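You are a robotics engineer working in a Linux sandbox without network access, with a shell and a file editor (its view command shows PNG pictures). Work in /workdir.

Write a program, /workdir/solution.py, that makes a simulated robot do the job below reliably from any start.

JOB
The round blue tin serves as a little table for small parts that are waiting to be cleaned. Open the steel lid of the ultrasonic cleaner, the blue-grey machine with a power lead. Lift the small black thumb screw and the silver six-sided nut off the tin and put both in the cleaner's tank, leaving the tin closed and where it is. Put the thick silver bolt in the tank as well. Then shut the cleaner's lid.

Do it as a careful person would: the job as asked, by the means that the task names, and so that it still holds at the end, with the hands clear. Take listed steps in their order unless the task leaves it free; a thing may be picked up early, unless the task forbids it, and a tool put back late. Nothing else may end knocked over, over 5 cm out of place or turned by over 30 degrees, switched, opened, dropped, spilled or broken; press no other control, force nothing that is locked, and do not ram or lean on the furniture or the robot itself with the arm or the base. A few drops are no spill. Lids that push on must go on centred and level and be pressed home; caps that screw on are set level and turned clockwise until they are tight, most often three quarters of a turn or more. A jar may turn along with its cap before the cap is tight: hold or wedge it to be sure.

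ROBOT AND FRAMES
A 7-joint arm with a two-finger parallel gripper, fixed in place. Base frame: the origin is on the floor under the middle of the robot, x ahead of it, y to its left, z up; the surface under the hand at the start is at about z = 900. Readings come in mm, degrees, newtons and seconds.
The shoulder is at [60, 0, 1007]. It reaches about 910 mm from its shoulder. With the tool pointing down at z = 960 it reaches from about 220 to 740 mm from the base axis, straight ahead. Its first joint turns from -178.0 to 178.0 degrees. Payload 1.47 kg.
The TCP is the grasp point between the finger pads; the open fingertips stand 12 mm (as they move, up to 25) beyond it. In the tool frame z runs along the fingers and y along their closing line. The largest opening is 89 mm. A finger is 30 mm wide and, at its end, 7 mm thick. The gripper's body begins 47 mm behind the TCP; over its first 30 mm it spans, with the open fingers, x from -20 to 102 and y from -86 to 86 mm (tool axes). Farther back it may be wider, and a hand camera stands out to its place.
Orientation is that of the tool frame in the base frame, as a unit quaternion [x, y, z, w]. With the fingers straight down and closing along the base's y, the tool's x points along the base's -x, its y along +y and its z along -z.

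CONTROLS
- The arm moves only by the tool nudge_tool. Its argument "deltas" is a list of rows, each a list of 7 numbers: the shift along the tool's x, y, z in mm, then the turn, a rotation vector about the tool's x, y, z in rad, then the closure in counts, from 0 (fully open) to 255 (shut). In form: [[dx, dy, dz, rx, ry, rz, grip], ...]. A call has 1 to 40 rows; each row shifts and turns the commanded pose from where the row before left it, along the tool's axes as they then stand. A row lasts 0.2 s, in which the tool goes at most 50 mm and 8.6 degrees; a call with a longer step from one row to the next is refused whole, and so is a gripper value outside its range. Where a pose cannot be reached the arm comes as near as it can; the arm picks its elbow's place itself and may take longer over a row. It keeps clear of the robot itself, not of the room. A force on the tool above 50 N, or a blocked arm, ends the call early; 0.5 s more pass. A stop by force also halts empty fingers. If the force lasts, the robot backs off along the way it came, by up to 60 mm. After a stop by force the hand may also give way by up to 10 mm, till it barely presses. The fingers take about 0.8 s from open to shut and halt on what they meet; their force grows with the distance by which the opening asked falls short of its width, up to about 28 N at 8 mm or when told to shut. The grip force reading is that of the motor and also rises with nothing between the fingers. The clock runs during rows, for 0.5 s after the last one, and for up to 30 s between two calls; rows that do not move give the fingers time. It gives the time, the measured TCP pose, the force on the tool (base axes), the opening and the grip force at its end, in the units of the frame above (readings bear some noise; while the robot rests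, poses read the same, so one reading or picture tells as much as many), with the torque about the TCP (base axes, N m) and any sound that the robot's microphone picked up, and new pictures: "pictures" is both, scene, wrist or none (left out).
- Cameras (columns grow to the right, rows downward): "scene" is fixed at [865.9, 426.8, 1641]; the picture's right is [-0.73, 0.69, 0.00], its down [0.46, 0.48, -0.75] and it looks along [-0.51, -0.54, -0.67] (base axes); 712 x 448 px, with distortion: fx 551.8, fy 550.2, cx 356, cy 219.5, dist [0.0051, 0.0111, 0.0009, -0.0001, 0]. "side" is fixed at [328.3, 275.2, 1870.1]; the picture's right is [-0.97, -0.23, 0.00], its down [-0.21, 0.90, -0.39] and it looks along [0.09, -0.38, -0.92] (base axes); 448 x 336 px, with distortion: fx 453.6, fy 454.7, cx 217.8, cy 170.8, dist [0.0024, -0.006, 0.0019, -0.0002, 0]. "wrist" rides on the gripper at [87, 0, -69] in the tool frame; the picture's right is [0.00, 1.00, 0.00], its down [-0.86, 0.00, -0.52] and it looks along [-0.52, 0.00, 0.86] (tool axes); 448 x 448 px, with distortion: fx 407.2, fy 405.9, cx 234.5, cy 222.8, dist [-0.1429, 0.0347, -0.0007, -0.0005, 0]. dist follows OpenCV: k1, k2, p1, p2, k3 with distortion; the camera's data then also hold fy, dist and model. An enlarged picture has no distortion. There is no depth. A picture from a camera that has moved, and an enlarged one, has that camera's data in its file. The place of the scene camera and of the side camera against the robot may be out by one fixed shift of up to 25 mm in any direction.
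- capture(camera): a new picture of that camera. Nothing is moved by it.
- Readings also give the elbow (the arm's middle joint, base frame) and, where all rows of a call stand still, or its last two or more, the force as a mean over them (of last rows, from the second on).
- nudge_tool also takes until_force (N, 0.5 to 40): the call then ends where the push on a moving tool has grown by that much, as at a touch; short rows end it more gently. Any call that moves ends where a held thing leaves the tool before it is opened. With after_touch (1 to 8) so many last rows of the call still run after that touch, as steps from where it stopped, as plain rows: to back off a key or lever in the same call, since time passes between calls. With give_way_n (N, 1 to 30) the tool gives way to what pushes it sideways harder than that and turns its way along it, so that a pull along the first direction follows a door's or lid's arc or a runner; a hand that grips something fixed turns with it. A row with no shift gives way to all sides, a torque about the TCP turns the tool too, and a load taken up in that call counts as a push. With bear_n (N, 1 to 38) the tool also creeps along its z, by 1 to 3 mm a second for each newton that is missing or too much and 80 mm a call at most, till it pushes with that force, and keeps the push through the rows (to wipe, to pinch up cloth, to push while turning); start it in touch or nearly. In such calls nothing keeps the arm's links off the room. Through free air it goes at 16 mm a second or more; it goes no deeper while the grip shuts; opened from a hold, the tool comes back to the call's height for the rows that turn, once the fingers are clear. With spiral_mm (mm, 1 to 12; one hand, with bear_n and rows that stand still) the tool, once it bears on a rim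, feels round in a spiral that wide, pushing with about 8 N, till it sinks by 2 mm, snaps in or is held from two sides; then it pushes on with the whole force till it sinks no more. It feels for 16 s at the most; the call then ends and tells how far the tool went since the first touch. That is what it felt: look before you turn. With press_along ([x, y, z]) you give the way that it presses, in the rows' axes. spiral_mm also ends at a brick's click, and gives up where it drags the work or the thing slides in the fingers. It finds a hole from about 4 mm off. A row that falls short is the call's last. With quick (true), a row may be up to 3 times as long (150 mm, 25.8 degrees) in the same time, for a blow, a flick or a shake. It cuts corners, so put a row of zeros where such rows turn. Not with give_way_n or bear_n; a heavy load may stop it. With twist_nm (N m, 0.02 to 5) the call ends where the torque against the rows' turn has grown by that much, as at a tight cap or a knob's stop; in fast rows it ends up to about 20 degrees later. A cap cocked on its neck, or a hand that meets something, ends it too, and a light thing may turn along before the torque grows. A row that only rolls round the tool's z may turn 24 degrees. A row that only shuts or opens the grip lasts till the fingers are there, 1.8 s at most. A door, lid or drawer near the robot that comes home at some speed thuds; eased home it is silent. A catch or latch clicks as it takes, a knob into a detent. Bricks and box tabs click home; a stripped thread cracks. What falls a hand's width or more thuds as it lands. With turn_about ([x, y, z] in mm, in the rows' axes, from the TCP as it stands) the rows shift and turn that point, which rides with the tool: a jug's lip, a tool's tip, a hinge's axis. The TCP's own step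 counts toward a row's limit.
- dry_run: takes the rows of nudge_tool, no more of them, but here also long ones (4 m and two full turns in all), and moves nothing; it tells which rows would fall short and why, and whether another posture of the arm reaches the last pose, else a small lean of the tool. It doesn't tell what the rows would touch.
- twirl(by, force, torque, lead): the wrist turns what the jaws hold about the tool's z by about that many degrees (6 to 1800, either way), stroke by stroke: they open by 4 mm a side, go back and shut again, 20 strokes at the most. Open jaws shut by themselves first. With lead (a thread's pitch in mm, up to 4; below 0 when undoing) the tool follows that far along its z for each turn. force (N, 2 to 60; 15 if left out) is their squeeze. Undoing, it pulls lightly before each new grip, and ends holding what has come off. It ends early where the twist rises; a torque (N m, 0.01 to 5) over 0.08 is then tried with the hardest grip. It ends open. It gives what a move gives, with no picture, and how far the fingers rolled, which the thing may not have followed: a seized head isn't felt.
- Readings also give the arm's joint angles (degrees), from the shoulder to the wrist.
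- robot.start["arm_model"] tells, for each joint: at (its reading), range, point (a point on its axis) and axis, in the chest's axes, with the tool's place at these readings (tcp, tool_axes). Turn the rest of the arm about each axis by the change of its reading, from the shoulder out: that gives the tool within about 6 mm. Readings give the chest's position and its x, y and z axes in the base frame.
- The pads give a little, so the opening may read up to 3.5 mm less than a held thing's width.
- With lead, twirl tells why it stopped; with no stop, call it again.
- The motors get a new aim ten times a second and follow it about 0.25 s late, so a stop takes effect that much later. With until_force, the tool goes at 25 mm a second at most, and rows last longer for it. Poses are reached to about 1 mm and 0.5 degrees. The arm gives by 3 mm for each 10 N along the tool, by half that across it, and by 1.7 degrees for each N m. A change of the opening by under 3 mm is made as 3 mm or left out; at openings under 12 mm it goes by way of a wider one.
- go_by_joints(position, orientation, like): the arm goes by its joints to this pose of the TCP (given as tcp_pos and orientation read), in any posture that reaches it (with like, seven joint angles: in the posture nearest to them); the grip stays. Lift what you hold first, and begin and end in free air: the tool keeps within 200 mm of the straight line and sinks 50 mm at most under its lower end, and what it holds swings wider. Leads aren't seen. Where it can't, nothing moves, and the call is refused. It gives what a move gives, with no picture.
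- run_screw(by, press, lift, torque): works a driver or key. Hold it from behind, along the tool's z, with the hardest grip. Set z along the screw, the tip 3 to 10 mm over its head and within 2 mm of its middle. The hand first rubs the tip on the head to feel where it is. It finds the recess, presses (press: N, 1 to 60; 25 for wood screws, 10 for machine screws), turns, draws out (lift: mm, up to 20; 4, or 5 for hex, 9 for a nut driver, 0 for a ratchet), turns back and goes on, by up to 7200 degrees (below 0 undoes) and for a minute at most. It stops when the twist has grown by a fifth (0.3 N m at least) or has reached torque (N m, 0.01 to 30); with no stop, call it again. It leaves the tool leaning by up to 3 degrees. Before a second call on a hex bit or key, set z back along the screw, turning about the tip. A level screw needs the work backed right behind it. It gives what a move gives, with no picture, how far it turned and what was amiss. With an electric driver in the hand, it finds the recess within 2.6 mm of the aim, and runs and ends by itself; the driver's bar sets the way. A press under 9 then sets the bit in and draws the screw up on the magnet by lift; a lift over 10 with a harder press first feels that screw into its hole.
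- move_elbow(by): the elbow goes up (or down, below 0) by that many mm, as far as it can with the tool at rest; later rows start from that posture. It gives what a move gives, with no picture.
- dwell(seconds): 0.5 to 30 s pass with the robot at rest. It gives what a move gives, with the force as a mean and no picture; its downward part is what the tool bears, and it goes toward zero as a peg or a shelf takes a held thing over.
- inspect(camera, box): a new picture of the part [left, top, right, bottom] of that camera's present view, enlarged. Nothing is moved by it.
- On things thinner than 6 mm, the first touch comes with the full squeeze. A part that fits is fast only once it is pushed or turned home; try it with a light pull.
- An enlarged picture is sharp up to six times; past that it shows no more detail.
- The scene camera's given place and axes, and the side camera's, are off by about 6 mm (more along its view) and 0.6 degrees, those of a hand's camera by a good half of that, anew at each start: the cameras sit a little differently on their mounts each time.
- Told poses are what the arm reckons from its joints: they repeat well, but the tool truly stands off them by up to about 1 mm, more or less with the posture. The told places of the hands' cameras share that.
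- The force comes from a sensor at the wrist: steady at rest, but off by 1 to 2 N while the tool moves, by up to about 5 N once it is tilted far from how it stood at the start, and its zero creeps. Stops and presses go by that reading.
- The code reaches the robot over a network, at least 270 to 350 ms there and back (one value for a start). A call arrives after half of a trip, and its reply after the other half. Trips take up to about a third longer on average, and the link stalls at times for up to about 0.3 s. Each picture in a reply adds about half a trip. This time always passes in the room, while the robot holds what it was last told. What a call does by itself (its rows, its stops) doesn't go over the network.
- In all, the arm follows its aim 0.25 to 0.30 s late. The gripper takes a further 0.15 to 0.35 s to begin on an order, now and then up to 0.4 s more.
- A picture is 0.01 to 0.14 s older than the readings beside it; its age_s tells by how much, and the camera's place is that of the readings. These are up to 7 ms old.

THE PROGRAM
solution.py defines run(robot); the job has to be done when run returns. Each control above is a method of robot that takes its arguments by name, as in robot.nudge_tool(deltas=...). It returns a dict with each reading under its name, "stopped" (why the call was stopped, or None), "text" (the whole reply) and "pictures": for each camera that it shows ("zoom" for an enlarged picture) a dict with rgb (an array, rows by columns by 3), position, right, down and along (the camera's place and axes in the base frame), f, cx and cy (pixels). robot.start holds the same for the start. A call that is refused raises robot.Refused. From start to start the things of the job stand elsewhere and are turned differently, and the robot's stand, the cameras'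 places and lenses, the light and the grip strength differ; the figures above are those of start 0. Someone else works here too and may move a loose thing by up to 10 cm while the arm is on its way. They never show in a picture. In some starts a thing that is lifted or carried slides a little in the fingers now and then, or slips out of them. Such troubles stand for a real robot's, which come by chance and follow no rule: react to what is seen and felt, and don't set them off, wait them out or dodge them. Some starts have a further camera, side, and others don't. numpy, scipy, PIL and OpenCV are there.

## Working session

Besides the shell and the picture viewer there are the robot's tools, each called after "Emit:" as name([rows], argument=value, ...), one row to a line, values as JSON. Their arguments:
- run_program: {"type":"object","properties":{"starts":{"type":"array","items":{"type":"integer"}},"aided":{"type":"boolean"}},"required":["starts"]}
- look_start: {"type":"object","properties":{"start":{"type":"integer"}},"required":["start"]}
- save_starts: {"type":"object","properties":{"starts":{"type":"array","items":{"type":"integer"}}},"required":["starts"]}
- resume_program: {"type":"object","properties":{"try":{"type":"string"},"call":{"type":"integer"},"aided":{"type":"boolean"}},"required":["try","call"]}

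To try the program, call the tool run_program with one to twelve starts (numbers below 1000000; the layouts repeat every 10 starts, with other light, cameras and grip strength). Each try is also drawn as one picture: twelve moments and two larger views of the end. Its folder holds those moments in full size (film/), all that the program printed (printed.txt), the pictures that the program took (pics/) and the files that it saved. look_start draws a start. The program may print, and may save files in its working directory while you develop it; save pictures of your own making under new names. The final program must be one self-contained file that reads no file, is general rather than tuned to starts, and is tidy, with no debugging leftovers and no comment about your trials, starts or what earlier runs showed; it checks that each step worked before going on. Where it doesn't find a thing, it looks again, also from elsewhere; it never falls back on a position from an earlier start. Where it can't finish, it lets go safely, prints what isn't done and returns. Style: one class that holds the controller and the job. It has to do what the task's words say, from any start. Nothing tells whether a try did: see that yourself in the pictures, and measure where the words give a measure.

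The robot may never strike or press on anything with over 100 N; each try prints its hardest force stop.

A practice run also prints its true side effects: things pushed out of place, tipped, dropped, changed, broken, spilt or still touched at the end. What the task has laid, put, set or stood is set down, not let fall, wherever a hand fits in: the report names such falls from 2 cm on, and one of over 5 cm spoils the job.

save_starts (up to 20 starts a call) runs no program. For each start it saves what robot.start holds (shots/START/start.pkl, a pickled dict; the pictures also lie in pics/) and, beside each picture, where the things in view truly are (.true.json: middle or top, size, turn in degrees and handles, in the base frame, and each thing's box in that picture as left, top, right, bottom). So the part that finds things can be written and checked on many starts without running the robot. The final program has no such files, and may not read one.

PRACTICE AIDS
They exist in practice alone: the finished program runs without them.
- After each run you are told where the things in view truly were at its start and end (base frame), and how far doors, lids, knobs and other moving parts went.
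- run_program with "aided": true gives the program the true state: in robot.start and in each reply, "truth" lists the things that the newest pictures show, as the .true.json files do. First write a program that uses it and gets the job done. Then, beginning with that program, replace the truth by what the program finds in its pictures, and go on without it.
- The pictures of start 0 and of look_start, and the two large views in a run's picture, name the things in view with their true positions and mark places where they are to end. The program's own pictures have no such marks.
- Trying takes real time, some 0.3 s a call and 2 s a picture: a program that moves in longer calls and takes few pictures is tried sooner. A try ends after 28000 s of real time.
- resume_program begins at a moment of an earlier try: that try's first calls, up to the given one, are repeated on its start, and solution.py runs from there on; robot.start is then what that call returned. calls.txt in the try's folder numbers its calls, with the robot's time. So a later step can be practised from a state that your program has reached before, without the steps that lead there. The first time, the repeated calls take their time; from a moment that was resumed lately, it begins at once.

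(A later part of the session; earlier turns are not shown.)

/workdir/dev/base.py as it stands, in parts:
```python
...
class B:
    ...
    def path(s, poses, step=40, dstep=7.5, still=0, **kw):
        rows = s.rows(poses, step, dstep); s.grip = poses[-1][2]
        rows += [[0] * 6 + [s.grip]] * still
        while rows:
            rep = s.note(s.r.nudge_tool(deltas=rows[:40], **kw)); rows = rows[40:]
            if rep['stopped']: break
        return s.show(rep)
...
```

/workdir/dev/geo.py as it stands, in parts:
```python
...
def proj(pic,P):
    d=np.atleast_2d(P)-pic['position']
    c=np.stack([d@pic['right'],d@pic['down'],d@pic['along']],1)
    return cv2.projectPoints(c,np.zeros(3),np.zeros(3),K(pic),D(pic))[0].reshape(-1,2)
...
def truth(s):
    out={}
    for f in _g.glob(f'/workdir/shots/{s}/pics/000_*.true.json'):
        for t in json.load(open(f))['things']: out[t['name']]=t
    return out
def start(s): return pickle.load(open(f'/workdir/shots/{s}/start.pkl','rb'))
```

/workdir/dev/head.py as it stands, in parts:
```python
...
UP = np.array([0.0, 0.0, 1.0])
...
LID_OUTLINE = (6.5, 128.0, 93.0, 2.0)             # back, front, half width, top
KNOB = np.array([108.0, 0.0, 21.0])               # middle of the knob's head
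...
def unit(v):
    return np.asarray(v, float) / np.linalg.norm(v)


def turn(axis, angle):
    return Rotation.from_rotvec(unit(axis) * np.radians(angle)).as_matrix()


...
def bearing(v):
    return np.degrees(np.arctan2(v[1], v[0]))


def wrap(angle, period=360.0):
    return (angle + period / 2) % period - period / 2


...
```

View /tmp/m.png

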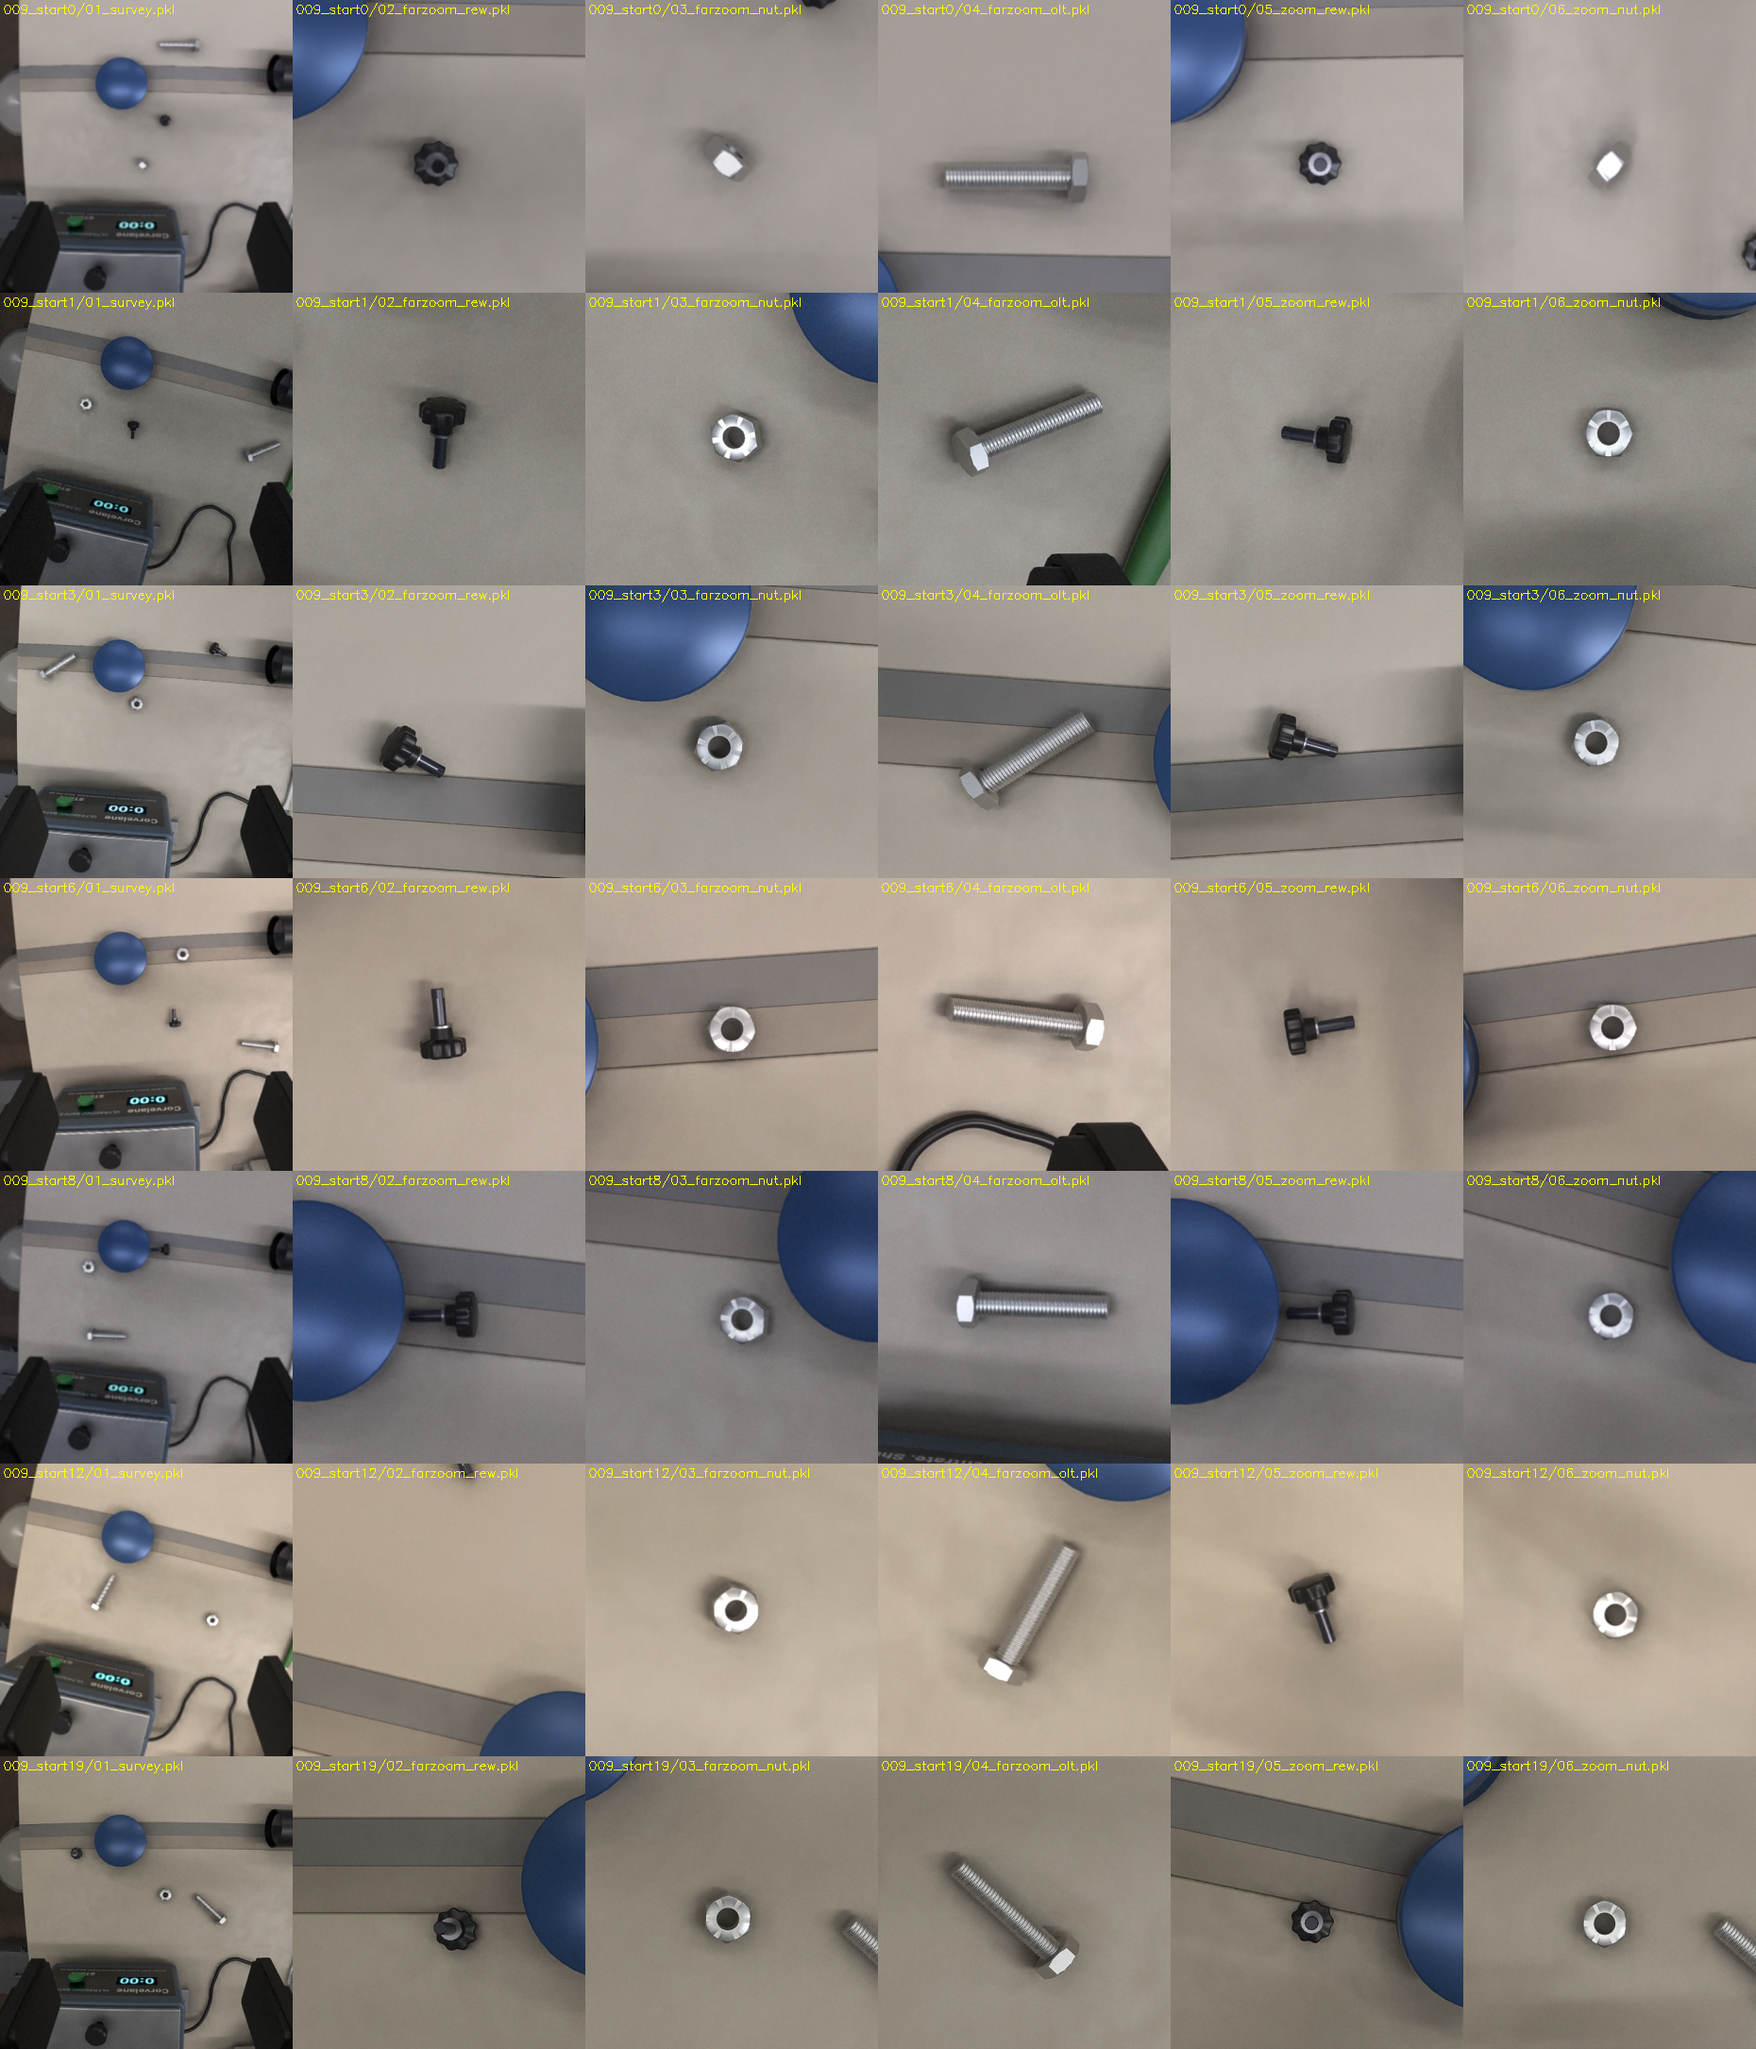

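```bash
cd /workdir && cat > dev/see.py <<'E'


def camera_axes(picture):
    return np.column_stack([picture["right"], picture["down"], picture["along"]])


def project(picture, points):
    """Columns and rows at which a picture shows base-frame points."""
    local = (points - picture["position"]) @ camera_axes(picture)
    x, y = np.moveaxis(local[..., :2] / np.maximum(local[..., 2:], 1.0), -1, 0)
    k1, k2, _, _, k3 = picture.get("dist", np.zeros(5))
    square = np.minimum(x * x + y * y, 1.5)
    gain = 1 + square * (k1 + square * (k2 + square * k3))
    return picture["cx"] + picture["f"] * gain * x, picture["cy"] + picture.get("fy", picture["f"]) * gain * y


def shows(picture, points):
    columns, rows = project(picture, points)
    height, width = picture["rgb"].shape[:2]
    return (columns >= 0) & (columns <= width - 1) & (rows >= 0) & (rows <= height - 1)


def colours_at(picture, points, detail):
    """Log of red, green and blue at base-frame points, smoothed so that `detail` is the finest that remains."""
    distance = np.linalg.norm(points.reshape(-1, 3).mean(axis=0) - picture["position"])
    blur = max(0.5 * detail * picture["f"] / distance, 0.4)
    image = np.log(cv2.GaussianBlur(np.float32(picture["rgb"]), (0, 0), blur) + 12)
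    where = project(picture, points)[::-1]
    return np.stack([ndimage.map_coordinates(image[..., c], where, order=1, mode="nearest") for c in range(3)], -1)


def plan_view(picture, middle, half, pitch, axes=np.eye(3)):
    """The picture redrawn on the level plane through `middle`: each cell's place and colour."""
    x, y = (np.arange(-int(h / pitch), int(h / pitch) + 1) * pitch for h in np.broadcast_to(half, 2))
    places = middle + np.stack(np.broadcast_arrays(x[None, :], y[:, None], 0.0), -1) @ axes.T
    return SimpleNamespace(places=places, colours=colours_at(picture, places, pitch), pitch=pitch,
                           shown=shows(picture, places), eye=picture["position"])


def ring_mean(view, image, inner, outer):
    """Round each cell, the mean of an image between two radii."""
    steps = np.arange(-int(outer / view.pitch), int(outer / view.pitch) + 1) * view.pitch
    radius = np.hypot(*np.meshgrid(steps, steps))
    kernel = np.float32((radius >= inner) & (radius <= outer))
    return cv2.filter2D(image, -1, kernel / kernel.sum(), borderType=cv2.BORDER_REPLICATE)


def peaks(view, score, floor, apart):
    """Cells where a score is highest for `apart` around and above `floor`, the best first."""
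    top = (score == ndimage.maximum_filter(score, int(2 * apart / view.pitch) + 1)) & (score > floor) & view.shown
    return sorted(zip(*np.nonzero(top)), key=lambda cell: -score[cell])


def lid_contrast(picture, hinges, axes, gap):
    """For each supposed pose of the lid, the step in colour across its right, front, left and back edge."""
    back, front, half, top = LID_OUTLINE
    corners = np.array([[back, -half, top], [front, -half, top], [front, half, top], [back, half, top]])
    edges = np.roll(corners, -1, axis=0) - corners
    outline = corners[:, None] + np.linspace(0.08, 0.92, 14)[:, None] * edges[:, None]
    outwards = gap * np.array([unit(np.cross(edge, UP)) for edge in edges])[:, None]
    local = np.stack([outline - 3 * outwards, outline - outwards, outline + outwards])
    points = hinges[:, None, None, None] + np.einsum("nij,abcj->nabci", axes, local)
    deep, inner, outer = np.moveaxis(colours_at(picture, points, gap), 1, 0)
    step = np.linalg.norm(outer - inner, axis=-1) - np.linalg.norm(inner - deep, axis=-1)
    return (np.clip(step, -0.5, 0.8) * shows(picture, points[:, 2])).mean(axis=-1)


def spot_cleaners(picture, middle, half):
    """Dark knobs with the lid's outline round them, as (score, knob, heading), the best first."""
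    view = plan_view(picture, middle, half, 2.0)
    grey = view.colours.mean(axis=-1)
    darkness = ring_mean(view, grey, 15, 19) - ring_mean(view, grey, 0, 9)
    shifts = np.array(list(product((-4, 0, 4), (-4, 0, 4), (0,))))
    headings = np.arange(0.0, 360, 4)
    axes = np.tile([turn(UP, heading) for heading in headings], (len(shifts), 1, 1))
    found = []
    for cell in peaks(view, darkness, 0.25, 20)[:20]:
        knobs = np.repeat(view.places[cell] + shifts, len(headings), axis=0)
        sides = lid_contrast(picture, knobs - axes @ KNOB, axes, 4.0)
        score = np.maximum(sides, 0.01).prod(axis=1) ** 0.25
        found.append((score.max(), knobs[score.argmax()], headings[score.argmax() % len(headings)]))
    return sorted(found, key=lambda guess: -guess[0])
E
cat > dev/t_cl.py <<'E'
import sys,glob,time; sys.path.insert(0,'dev')
exec(open('dev/head.py').read()+open('dev/see.py').read())
from geo import truth,start,L
import pickle
np.set_printoptions(precision=1,suppress=True,linewidth=170)
def test(tag,pic,tr,mid=None,half=560):
    lid=tr['cleaner lid']; h=bearing(lid['axis'])+90; k=np.array(lid['pivot'])+turn(UP,h)@KNOB
    t=time.time(); f=spot_cleaners(pic,np.array([350,0,1051.]) if mid is None else k+[15,-10,0],half)
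    good=[g for g in f if np.linalg.norm(g[1]-k)<40]; bad=[g for g in f if np.linalg.norm(g[1]-k)>=40]
    return '%s %s bad %.2f |'%(tag,('%.2f d%2.0f h%4.0f'%(good[0][0],np.linalg.norm(good[0][1]-k),wrap(good[0][2]-h)) if good else 'none'.ljust(14)),bad[0][0] if bad else 0)
for s in range(20):
    st=start(s); print(s,*[test(c,st['pictures'][c],truth(s)) for c in ('scene','side','wrist') if c in st['pictures']])
for f in sorted(glob.glob('runs/007*/*far.pkl')):
    d=pickle.load(open(f,'rb')); print(f,test('far',d['pic'],d['truth'],1,200))
E
time python dev/t_cl.py
```

```text
0 scene 0.67 d22 h   0 bad 0.18 | side 0.57 d20 h   0 bad 0.13 | wrist 0.42 d 4 h   0 bad 0.12 |
1 scene 0.45 d24 h  -1 bad 0.17 | side none           bad 0.13 | wrist 0.10 d 8 h  -1 bad 0.19 |
2 scene 0.63 d20 h  -1 bad 0.18 | side 0.67 d 8 h  -1 bad 0.15 | wrist 0.24 d 7 h  -1 bad 0.20 |
3 scene 0.60 d20 h  -1 bad 0.09 | side 0.67 d21 h  -1 bad 0.17 | wrist 0.23 d12 h  -1 bad 0.15 |
4 scene 0.17 d19 h   0 bad 0.20 | side 0.79 d16 h   0 bad 0.13 | wrist none           bad 0.41 |
5 scene 0.71 d14 h  -1 bad 0.14 | side 0.75 d27 h  -1 bad 0.15 | wrist none           bad 0.13 |
6 scene 0.52 d20 h  -3 bad 0.19 | side 0.65 d22 h   1 bad 0.17 | wrist 0.40 d 2 h   1 bad 0.09 |
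7 scene 0.53 d21 h  -1 bad 0.15 | side 0.66 d22 h  -1 bad 0.15 | wrist 0.36 d 5 h   3 bad 0.13 |
8 scene 0.41 d33 h  -3 bad 0.16 | side 0.78 d21 h   1 bad 0.15 | wrist none           bad 0.13 |
9 scene 0.12 d 8 h   0 bad 0.16 | side 0.70 d 2 h   0 bad 0.11 | wrist 0.12 d 4 h   0 bad 0.17 |
10 scene 0.48 d17 h   0 bad 0.13 | side 0.76 d24 h   0 bad 0.16 | wrist 0.31 d 2 h   0 bad 0.12 |
11 scene 0.59 d23 h  -1 bad 0.18 | side 0.68 d19 h  -1 bad 0.16 | wrist 0.29 d 7 h  -1 bad 0.23 |
12 scene 0.56 d13 h   3 bad 0.20 | side 0.79 d19 h  -1 bad 0.18 | wrist none           bad 0.17 |
13 scene 0.38 d13 h  -1 bad 0.20 | side 0.34 d 9 h  -1 bad 0.15 | wrist 0.25 d 9 h  -1 bad 0.15 |
14 scene 0.62 d12 h   0 bad 0.19 | side 0.76 d14 h   0 bad 0.11 | wrist none           bad 0.10 |
15 scene 0.12 d16 h  -5 bad 0.20 | side 0.74 d16 h  -1 bad 0.15 | wrist 0.10 d 3 h  -1 bad 0.17 |
16 scene 0.58 d10 h   1 bad 0.21 | side 0.75 d17 h   1 bad 0.14 | wrist none           bad 0.07 |
17 scene 0.20 d34 h  -5 bad 0.14 | side 0.76 d17 h  -1 bad 0.15 | wrist 0.19 d 3 h   3 bad 0.14 |
18 scene 0.63 d12 h   1 bad 0.22 | side 0.72 d15 h   1 bad 0.13 | wrist none           bad 0.12 |
19 scene 0.07 d33 h  60 bad 0.17 | side 0.74 d17 h   0 bad 0.18 | wrist 0.40 d 7 h   0 bad 0.14 |
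runs/007_start0/01_far.pkl far 0.46 d 5 h   0 bad 0.11 |
runs/007_start1/01_far.pkl far 0.51 d 4 h  -1 bad 0.10 |
runs/007_start18/01_far.pkl far 0.50 d 1 h   1 bad 0.12 |
runs/007_start2/01_far.pkl far 0.33 d 4 h   3 bad 0.12 |
runs/007_start3/01_far.pkl far 0.46 d 7 h  -1 bad 0.11 |
runs/007_start4/01_far.pkl far 0.50 d 4 h   0 bad 0.12 |
runs/007_start7/01_far.pkl far 0.46 d 6 h  -1 bad 0.14 |
runs/007_start9/01_far.pkl far 0.57 d 2 h   0 bad 0.11 |
real	0m52.456s
user	0m48.506s
sys	0m3.784s
```

```bash
cd /workdir && cat > dev/t_cl2.py <<'E'
import sys,glob,time; sys.path.insert(0,'dev')
exec(open('dev/head.py').read()+open('dev/see.py').read())
from geo import truth,start,L
ims=[]
for s in (4,9,15,17,19,13):
    pic=start(s)['pictures']['scene']; lid=truth(s)['cleaner lid']; h=bearing(lid['axis'])+90; A=turn(UP,h); k=np.array(lid['pivot'])+A@[67,0,2]
    v=plan_view(pic,k,190,1.2,A); c=v.colours
    rgb=np.clip(np.exp(c)-12,0,255)[...,::-1].astype(np.uint8); b=c[...,2]-c[...,0]
    ims.append(np.vstack([cv2.convertScaleAbs(rgb,alpha=1.4),cv2.cvtColor(np.uint8(np.clip(100+300*b,0,255)),cv2.COLOR_GRAY2BGR)]))
cv2.imwrite('/tmp/m.png',np.hstack(ims))
E
python dev/t_cl2.py
```

```text
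(no output)
```

View /tmp/m.png

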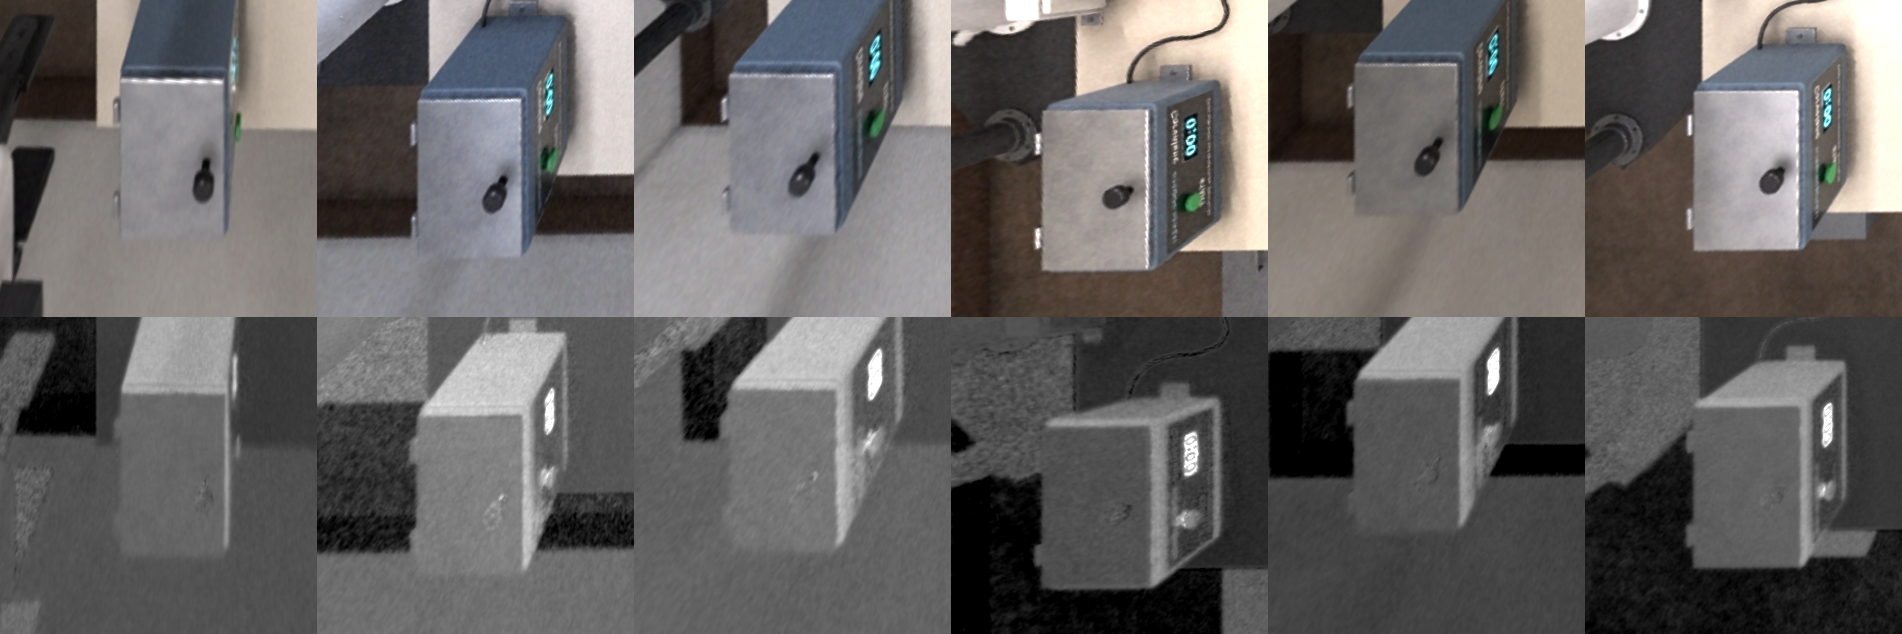

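```bash
cd /workdir && python - <<'E'
s=open('dev/see.py').read()
s=s.replace("""    deep, inner, outer = np.moveaxis(colours_at(picture, points, gap), 1, 0)
""","""    deep, inner, outer = np.moveaxis(colours_at(picture, points, gap) @ GREY_AND_BLUE, 1, 0)
""")
s=s.replace("np.clip(step, -0.5, 0.8)","np.clip(step, -0.6, 0.6)")
s=s.replace("score = np.maximum(sides, 0.01).prod(axis=1) ** 0.25","score = np.maximum(sides + 0.1, 0.01).prod(axis=1) ** 0.25")
s=s.replace("\n\ndef camera_axes","\nGREY_AND_BLUE = np.array([[1 / 3, -2.5], [1 / 3, 0], [1 / 3, 2.5]])\n\n\ndef camera_axes",1)
open('dev/see.py','w').write(s)
E
time python dev/t_cl.py
```

```text
0 scene 0.59 d22 h   0 bad 0.21 | side 0.46 d20 h   0 bad 0.19 | wrist 0.44 d 4 h   0 bad 0.21 |
1 scene 0.42 d24 h   3 bad 0.23 | side none           bad 0.20 | wrist 0.24 d 8 h  -1 bad 0.27 |
2 scene 0.52 d20 h  -1 bad 0.22 | side 0.60 d 8 h  -1 bad 0.21 | wrist 0.41 d 7 h  -1 bad 0.24 |
3 scene 0.55 d20 h  -1 bad 0.20 | side 0.54 d21 h  -1 bad 0.23 | wrist 0.37 d12 h  -1 bad 0.24 |
4 scene 0.30 d19 h   0 bad 0.27 | side 0.67 d16 h   0 bad 0.21 | wrist none           bad 0.38 |
5 scene 0.61 d14 h  -1 bad 0.22 | side 0.65 d27 h  -1 bad 0.22 | wrist none           bad 0.23 |
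6 scene 0.48 d20 h  -3 bad 0.24 | side 0.60 d22 h   1 bad 0.22 | wrist 0.48 d 2 h   1 bad 0.21 |
7 scene 0.51 d21 h  -1 bad 0.20 | side 0.56 d26 h  -1 bad 0.22 | wrist 0.42 d 5 h   3 bad 0.26 |
8 scene 0.43 d33 h  -3 bad 0.22 | side 0.65 d21 h   1 bad 0.23 | wrist none           bad 0.23 |
9 scene 0.23 d16 h  -4 bad 0.21 | side 0.59 d 2 h   0 bad 0.20 | wrist 0.28 d 4 h   0 bad 0.22 |
10 scene 0.44 d17 h   0 bad 0.22 | side 0.66 d23 h   0 bad 0.25 | wrist 0.46 d 2 h   0 bad 0.20 |
11 scene 0.50 d23 h  -1 bad 0.22 | side 0.55 d19 h  -1 bad 0.22 | wrist 0.44 d 7 h  -1 bad 0.29 |
12 scene 0.49 d13 h   3 bad 0.24 | side 0.68 d19 h  -1 bad 0.26 | wrist none           bad 0.25 |
13 scene 0.41 d13 h  -1 bad 0.26 | side 0.37 d 9 h  -1 bad 0.22 | wrist 0.40 d 9 h  -1 bad 0.22 |
14 scene 0.54 d12 h   0 bad 0.24 | side 0.67 d18 h   0 bad 0.21 | wrist none           bad 0.24 |
15 scene 0.27 d16 h  -1 bad 0.29 | side 0.61 d16 h  -1 bad 0.21 | wrist 0.24 d 3 h  -1 bad 0.23 |
16 scene 0.55 d10 h   1 bad 0.24 | side 0.61 d17 h   1 bad 0.23 | wrist none           bad 0.19 |
17 scene 0.27 d34 h  -5 bad 0.21 | side 0.66 d17 h  -1 bad 0.21 | wrist 0.43 d 6 h  -1 bad 0.21 |
18 scene 0.56 d12 h   1 bad 0.28 | side 0.61 d15 h   1 bad 0.22 | wrist none           bad 0.22 |
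19 scene 0.19 d37 h  -8 bad 0.25 | side 0.61 d17 h   0 bad 0.23 | wrist 0.45 d 7 h   0 bad 0.20 |
runs/007_start0/01_far.pkl far 0.52 d 5 h   0 bad 0.21 |
runs/007_start1/01_far.pkl far 0.52 d 2 h  -1 bad 0.19 |
runs/007_start18/01_far.pkl far 0.52 d 1 h   1 bad 0.19 |
runs/007_start2/01_far.pkl far 0.48 d 4 h  -1 bad 0.18 |
runs/007_start3/01_far.pkl far 0.52 d 7 h  -1 bad 0.19 |
runs/007_start4/01_far.pkl far 0.55 d 4 h   0 bad 0.19 |
runs/007_start7/01_far.pkl far 0.49 d 8 h  -1 bad 0.20 |
runs/007_start9/01_far.pkl far 0.56 d 2 h   0 bad 0.18 |
real	0m50.976s
user	0m47.387s
sys	0m3.587s
```

```bash
cd /workdir && cat > dev/t_cl2.py <<'E'
import sys,glob,time; sys.path.insert(0,'dev')
exec(open('dev/head.py').read()+open('dev/see.py').read())
from geo import truth,start,L
ims=[]
for s,cam in ((4,'scene'),(9,'scene'),(15,'scene'),(19,'scene'),(18,'scene'),(4,'wrist'),(11,'wrist'),(1,'wrist')):
    pic=start(s)['pictures'][cam]; im=pic['rgb'][...,::-1].copy()
    for g,col in zip(spot_cleaners(pic,np.array([350,0,1051.]),560)[:3],((0,0,255),(0,255,0),(255,0,0))):
        A=turn(UP,g[2]); P=g[1]+(np.array([[6,-93,2],[128,-93,2],[128,93,2],[6,93,2]])-KNOB)@A.T
        cv2.polylines(im,[np.int32(np.column_stack(project(pic,P)))],True,col,1); u,v=project(pic,g[1]); cv2.putText(im,'%.2f r%.0f'%(g[0],np.hypot(g[1][0]-60,g[1][1])),(int(u),int(v)),0,0.5,col,1)
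    c=np.zeros((448,712,3),np.uint8); c[:im.shape[0],:im.shape[1]]=im[:448,:712]; ims.append(c)
ims.append(c*0)
cv2.imwrite('/tmp/m.png',np.vstack([np.hstack(ims[i:i+3]) for i in (0,3,6)]))
E
python dev/t_cl2.py
```

```text
(no output)
```

View /tmp/m.png

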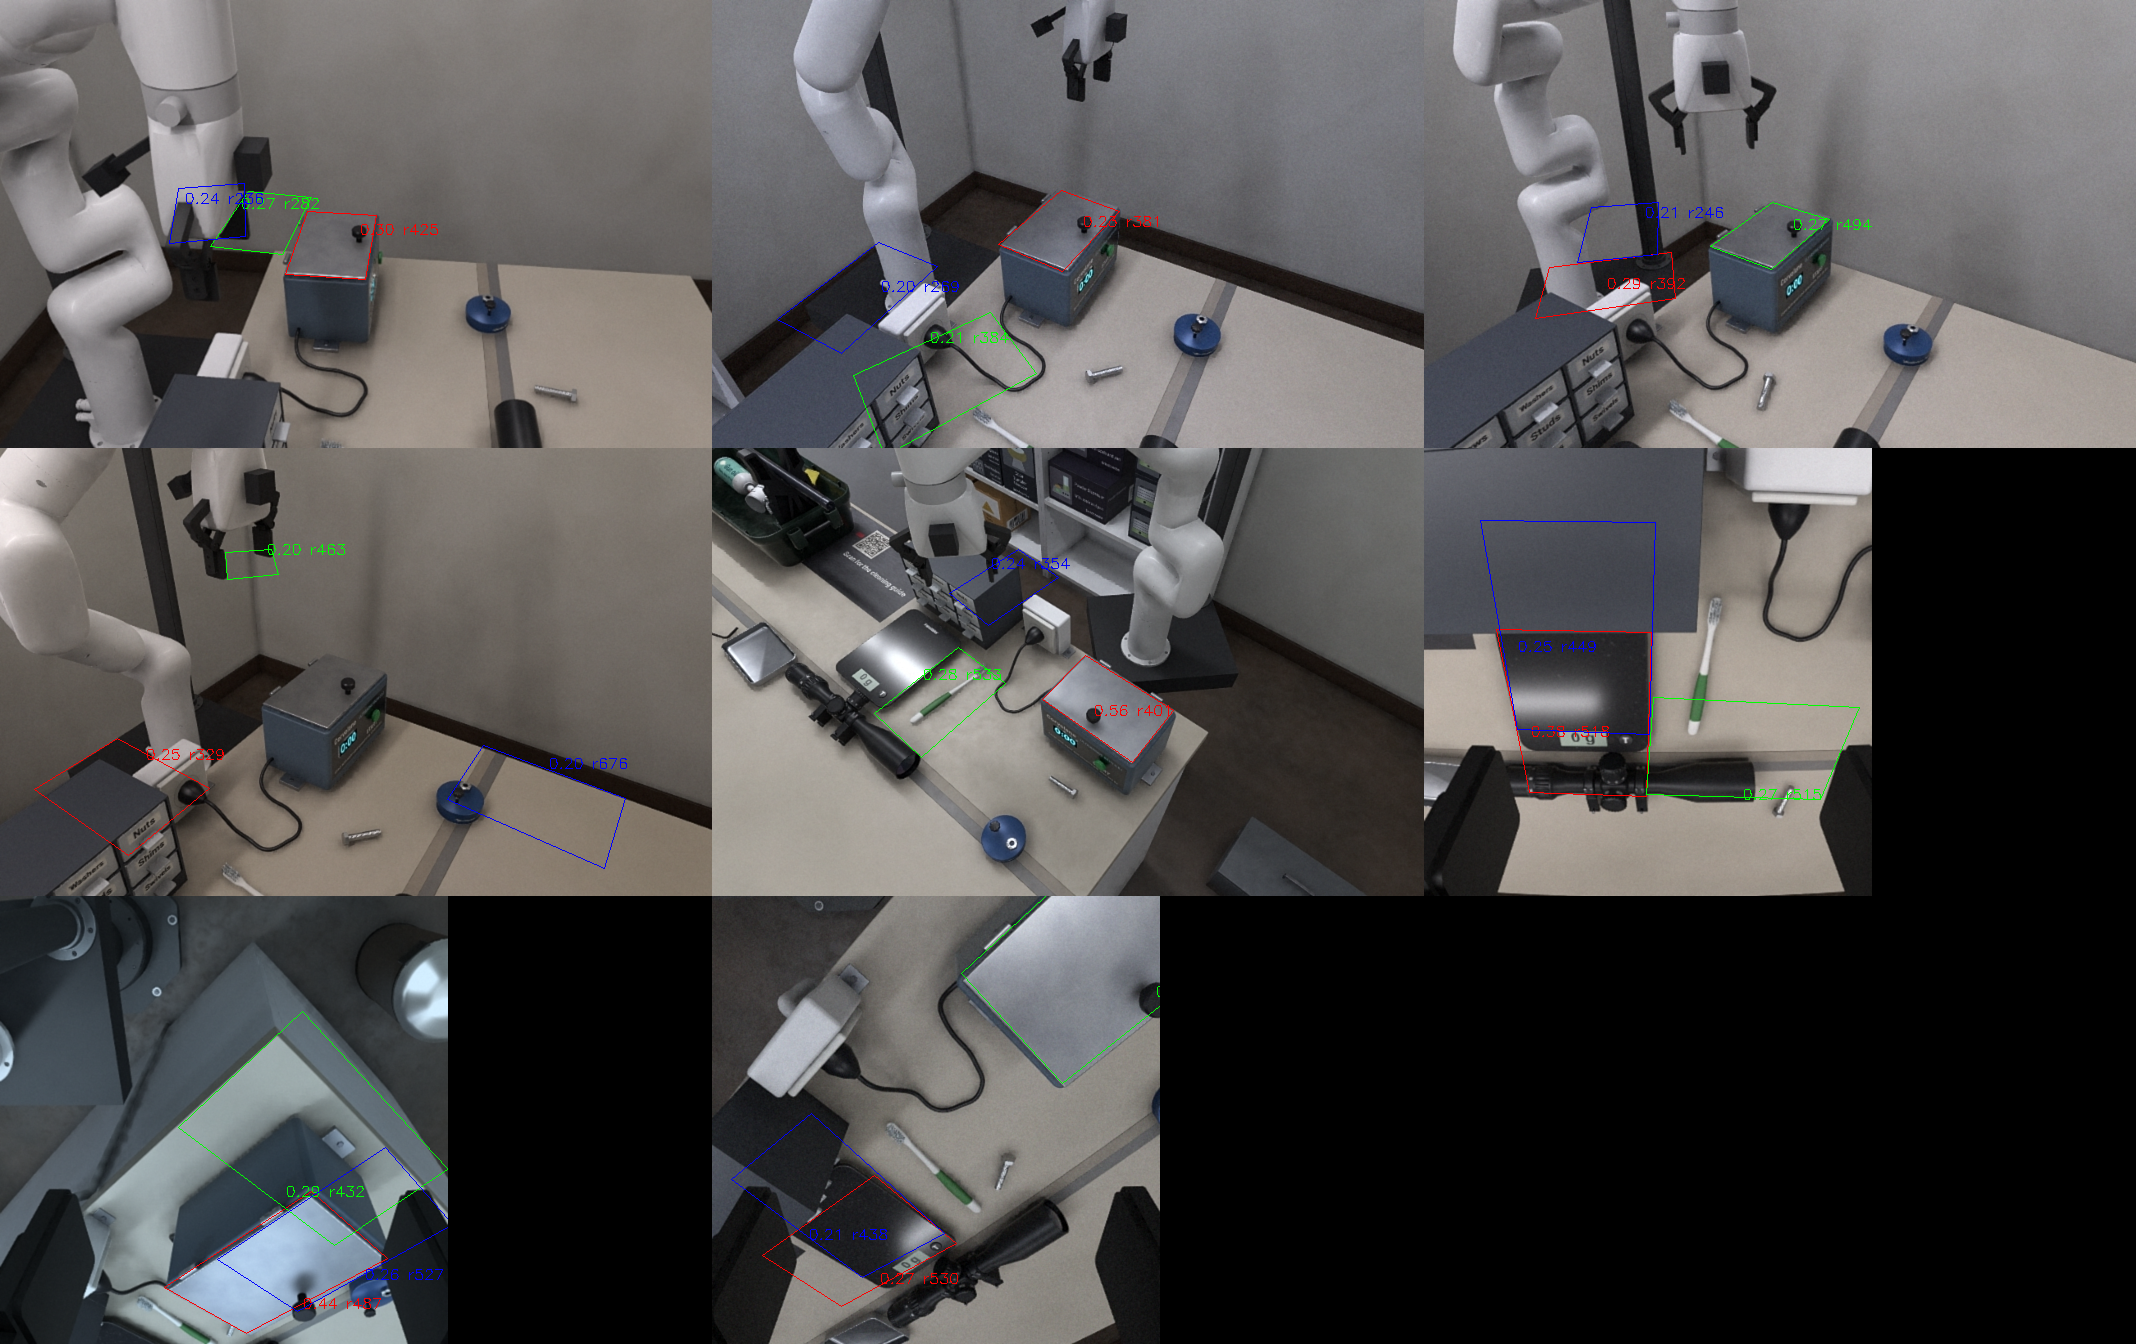

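```bash
cd /workdir && python - <<'E'
s=open('dev/see.py').read()
s=s.replace("""        score = np.maximum(sides + 0.1, 0.01).prod(axis=1) ** 0.25
""","""        face = colours_at(picture, knobs[:, None, None] + np.einsum("nij,abj->nabi", axes, bare - KNOB), 6.0)
        clutter = sum(np.abs(np.diff(face @ GREY_AND_BLUE, axis=axis)).mean(axis=(1, 2, 3)) for axis in (1, 2))
        score = np.maximum(sides + 0.1, 0.01).prod(axis=1) ** 0.25 - clutter
""")
s=s.replace("""    found = []
    for cell in peaks(view, darkness""","""    bare = np.array([[[x, y, LID_OUTLINE[3]] for y in (-78, -55, -32, 32, 55, 78)] for x in range(20, 120, 24)])
    found = []
    for cell in peaks(view, darkness""")
open('dev/see.py','w').write(s)
E
time python dev/t_cl.py
```

```text
0 scene 0.52 d22 h   0 bad 0.06 | side 0.28 d20 h   0 bad 0.07 | wrist 0.32 d 4 h   0 bad 0.13 |
1 scene 0.36 d24 h   3 bad 0.03 | side none           bad 0.07 | wrist 0.17 d 8 h  -1 bad 0.03 |
2 scene 0.44 d20 h  -1 bad 0.17 | side 0.52 d 8 h  -1 bad -0.01 | wrist 0.36 d 7 h  -1 bad 0.03 |
3 scene 0.50 d20 h  -1 bad 0.10 | side 0.49 d21 h  -1 bad 0.07 | wrist 0.29 d12 h  -1 bad 0.03 |
4 scene 0.21 d19 h   0 bad 0.06 | side 0.63 d16 h   0 bad 0.02 | wrist none           bad 0.08 |
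5 scene 0.55 d14 h  -1 bad 0.11 | side 0.63 d27 h  -1 bad 0.02 | wrist none           bad -0.00 |
6 scene 0.39 d20 h  -3 bad 0.14 | side 0.53 d22 h   1 bad 0.04 | wrist 0.43 d 2 h   1 bad 0.10 |
7 scene 0.46 d21 h  -1 bad 0.09 | side 0.50 d26 h  -1 bad 0.09 | wrist 0.34 d 5 h   3 bad 0.06 |
8 scene 0.39 d33 h  -3 bad 0.11 | side 0.57 d21 h   1 bad 0.01 | wrist none           bad 0.05 |
9 scene 0.10 d16 h  -4 bad 0.10 | side 0.52 d 2 h   0 bad 0.01 | wrist 0.15 d 4 h   0 bad 0.08 |
10 scene 0.42 d17 h   0 bad 0.10 | side 0.60 d23 h   0 bad 0.06 | wrist 0.41 d 2 h   0 bad 0.08 |
11 scene 0.42 d23 h  -1 bad 0.04 | side 0.54 d19 h  -1 bad 0.01 | wrist 0.37 d 7 h  -1 bad 0.00 |
12 scene 0.36 d13 h   3 bad 0.05 | side 0.68 d19 h  -1 bad 0.07 | wrist none           bad -0.02 |
13 scene 0.32 d13 h  -1 bad 0.15 | side 0.29 d 9 h  -1 bad 0.04 | wrist 0.34 d 9 h  -1 bad 0.05 |
14 scene 0.43 d12 h   0 bad 0.03 | side 0.63 d18 h   0 bad 0.00 | wrist none           bad 0.06 |
15 scene 0.14 d16 h  -1 bad 0.11 | side 0.54 d16 h  -1 bad 0.02 | wrist 0.17 d 3 h  -1 bad 0.02 |
16 scene 0.46 d10 h   1 bad 0.13 | side 0.55 d17 h   1 bad 0.03 | wrist none           bad 0.05 |
17 scene 0.22 d34 h  -5 bad 0.09 | side 0.62 d17 h  -1 bad -0.00 | wrist 0.36 d 6 h  -1 bad 0.02 |
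18 scene 0.49 d12 h   1 bad 0.04 | side 0.56 d15 h   1 bad 0.05 | wrist none           bad 0.11 |
19 scene 0.05 d37 h  -8 bad 0.14 | side 0.56 d17 h   0 bad -0.00 | wrist 0.38 d 7 h   0 bad 0.02 |
runs/007_start0/01_far.pkl far 0.38 d 5 h   0 bad 0.01 |
runs/007_start1/01_far.pkl far 0.38 d 2 h  -1 bad 0.04 |
runs/007_start18/01_far.pkl far 0.41 d 1 h   1 bad 0.07 |
runs/007_start2/01_far.pkl far 0.37 d 4 h  -1 bad 0.01 |
runs/007_start3/01_far.pkl far 0.42 d 7 h  -1 bad 0.05 |
runs/007_start4/01_far.pkl far 0.43 d 4 h   0 bad 0.01 |
runs/007_start7/01_far.pkl far 0.38 d 6 h  -1 bad 0.14 |
runs/007_start9/01_far.pkl far 0.41 d 2 h   0 bad 0.01 |
real	1m0.429s
user	0m56.697s
sys	0m3.788s
```

```bash
cd /workdir && cat > dev/t_cl3.py <<'E'
import sys,glob,time; sys.path.insert(0,'dev')
src=open('dev/head.py').read()+open('dev/see.py').read()
from geo import truth,start,L
import numpy as np
np.set_printoptions(precision=2,suppress=True,linewidth=170)
exec(src)
for s in (9,19,15,4):
    pic=start(s)['pictures']['scene']; lid=truth(s)['cleaner lid']; h=bearing(lid['axis'])+90; A=turn(UP,h); k=np.array(lid['pivot'])+A@KNOB
    g=[g for g in spot_cleaners(pic,np.array([350,0,1051.]),560) if np.linalg.norm(g[1]-k)<45][0]
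    print(s,g[0],g[1]-k,lid_contrast(pic,(g[1]-turn(UP,g[2])@KNOB)[None],turn(UP,g[2])[None],4.0))
    for gap in (4.,6.):
      sh=np.array(list(product(range(-45,46,3),range(-45,46,3),(0,)))); sd=lid_contrast(pic,k+sh-A@KNOB,np.tile(A,(len(sh),1,1)),gap); i=(np.maximum(sd+.1,.01).prod(1)).argmax(); print('   ',gap,sh[i],sd[i])
E
python dev/t_cl3.py
```

```text
9 0.10126014704861255 [-4. 15.  0.] [[0.19 0.27 0.01 0.16]]
    4.0 [-6 21  0] [0.57 0.54 0.04 0.28]
    6.0 [-6 21  0] [0.56 0.46 0.05 0.36]
19 0.04657143184225293 [-20. -31.   0.] [[0.08 0.07 0.06 0.15]]
    4.0 [-24 -24   0] [0.42 0.49 0.05 0.3 ]
    6.0 [-24 -24   0] [0.45 0.47 0.06 0.31]
15 0.136679014263696 [  2.63 -15.37   0.  ] [[0.39 0.54 0.01 0.05]]
    4.0 [  0 -15   0] [0.53 0.53 0.02 0.06]
    6.0 [  0 -15   0] [0.51 0.51 0.05 0.1 ]
4 0.2122752719462639 [18. -5.  0.] [[0.6  0.32 0.02 0.13]]
    4.0 [18 -3  0] [0.59 0.32 0.03 0.14]
    6.0 [-15  -3   0] [0.44 0.17 0.03 0.17]
```

```bash
cd /workdir && python - <<'E'
s=open('dev/see.py').read()
s=s.replace("view = plan_view(picture, middle, half, 2.0)","view = plan_view(picture, middle - 4 * UP, half, 2.0)")
s=s.replace("product((-4, 0, 4), (-4, 0, 4), (0,))","product((-5, 0, 5), (-5, 0, 5), (4,))").replace("axes, 4.0)","axes, 5.0)").replace("[:20]","[:14]")
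open('dev/see.py','w').write(s)
E
time python dev/t_cl.py | cut -c1-110
```

```text
0 scene 0.51 d25 h   0 bad 0.06 | side 0.24 d22 h   0 bad 0.07 | wrist 0.32 d 6 h   0 bad 0.16 |
1 scene 0.36 d21 h  -1 bad 0.02 | side none           bad 0.09 | wrist 0.18 d 5 h  -1 bad 0.02 |
2 scene 0.48 d21 h  -1 bad 0.10 | side 0.51 d10 h  -1 bad -0.01 | wrist 0.35 d 4 h  -1 bad 0.05 |
3 scene 0.51 d21 h  -1 bad 0.09 | side 0.48 d23 h  -1 bad 0.05 | wrist 0.30 d 9 h  -1 bad 0.02 |
4 scene 0.18 d19 h   0 bad 0.06 | side 0.63 d16 h   0 bad 0.04 | wrist none           bad 0.08 |
5 scene 0.48 d14 h  -1 bad 0.11 | side 0.64 d25 h  -1 bad 0.05 | wrist none           bad 0.00 |
6 scene 0.47 d18 h   1 bad 0.15 | side 0.52 d22 h   1 bad 0.10 | wrist 0.37 d 3 h   1 bad 0.12 |
7 scene none           bad 0.11 | side 0.50 d24 h  -1 bad 0.11 | wrist 0.38 d 7 h  -1 bad 0.04 |
8 scene 0.46 d37 h   1 bad 0.11 | side 0.59 d20 h   1 bad 0.07 | wrist none           bad 0.06 |
9 scene 0.26 d21 h   0 bad 0.10 | side 0.51 d 5 h   0 bad 0.02 | wrist 0.15 d 3 h   4 bad 0.09 |
10 scene 0.48 d20 h   0 bad 0.11 | side 0.60 d23 h   0 bad 0.09 | wrist 0.39 d 6 h   0 bad 0.12 |
11 scene 0.43 d21 h  -1 bad 0.05 | side 0.52 d17 h  -1 bad 0.02 | wrist 0.42 d 7 h  -1 bad 0.01 |
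12 scene 0.47 d12 h  -1 bad 0.08 | side 0.67 d19 h  -1 bad 0.07 | wrist none           bad -0.01 |
13 scene 0.44 d14 h  -1 bad 0.18 | side 0.32 d 8 h  -1 bad 0.06 | wrist 0.39 d 9 h  -1 bad 0.02 |
14 scene 0.46 d15 h   0 bad 0.06 | side 0.63 d16 h   0 bad 0.02 | wrist none           bad 0.05 |
15 scene 0.19 d13 h  -1 bad 0.10 | side 0.54 d16 h  -1 bad 0.02 | wrist 0.18 d 4 h  -1 bad -0.01 |
16 scene 0.47 d13 h   1 bad 0.09 | side 0.56 d16 h   1 bad 0.04 | wrist none           bad 0.07 |
17 scene none           bad 0.38 | side 0.63 d20 h  -1 bad 0.01 | wrist 0.35 d 7 h  -1 bad 0.04 |
18 scene 0.49 d14 h   1 bad 0.02 | side 0.57 d13 h   1 bad 0.06 | wrist none           bad 0.14 |
19 scene 0.26 d35 h   0 bad 0.10 | side 0.55 d14 h   0 bad 0.02 | wrist 0.38 d 4 h   0 bad 0.03 |
runs/007_start0/01_far.pkl far 0.37 d 5 h   0 bad 0.03 |
runs/007_start1/01_far.pkl far 0.38 d 2 h  -1 bad 0.01 |
runs/007_start18/01_far.pkl far 0.40 d 1 h   1 bad 0.01 |
runs/007_start2/01_far.pkl far 0.38 d 4 h  -1 bad 0.02 |
runs/007_start3/01_far.pkl far 0.41 d 7 h  -1 bad 0.01 |
runs/007_start4/01_far.pkl far 0.41 d 4 h   0 bad 0.01 |
runs/007_start7/01_far.pkl far 0.38 d 8 h  -1 bad 0.01 |
runs/007_start9/01_far.pkl far 0.38 d 2 h   0 bad 0.02 |
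real	0m46.204s
user	0m42.909s
sys	0m3.408s
```

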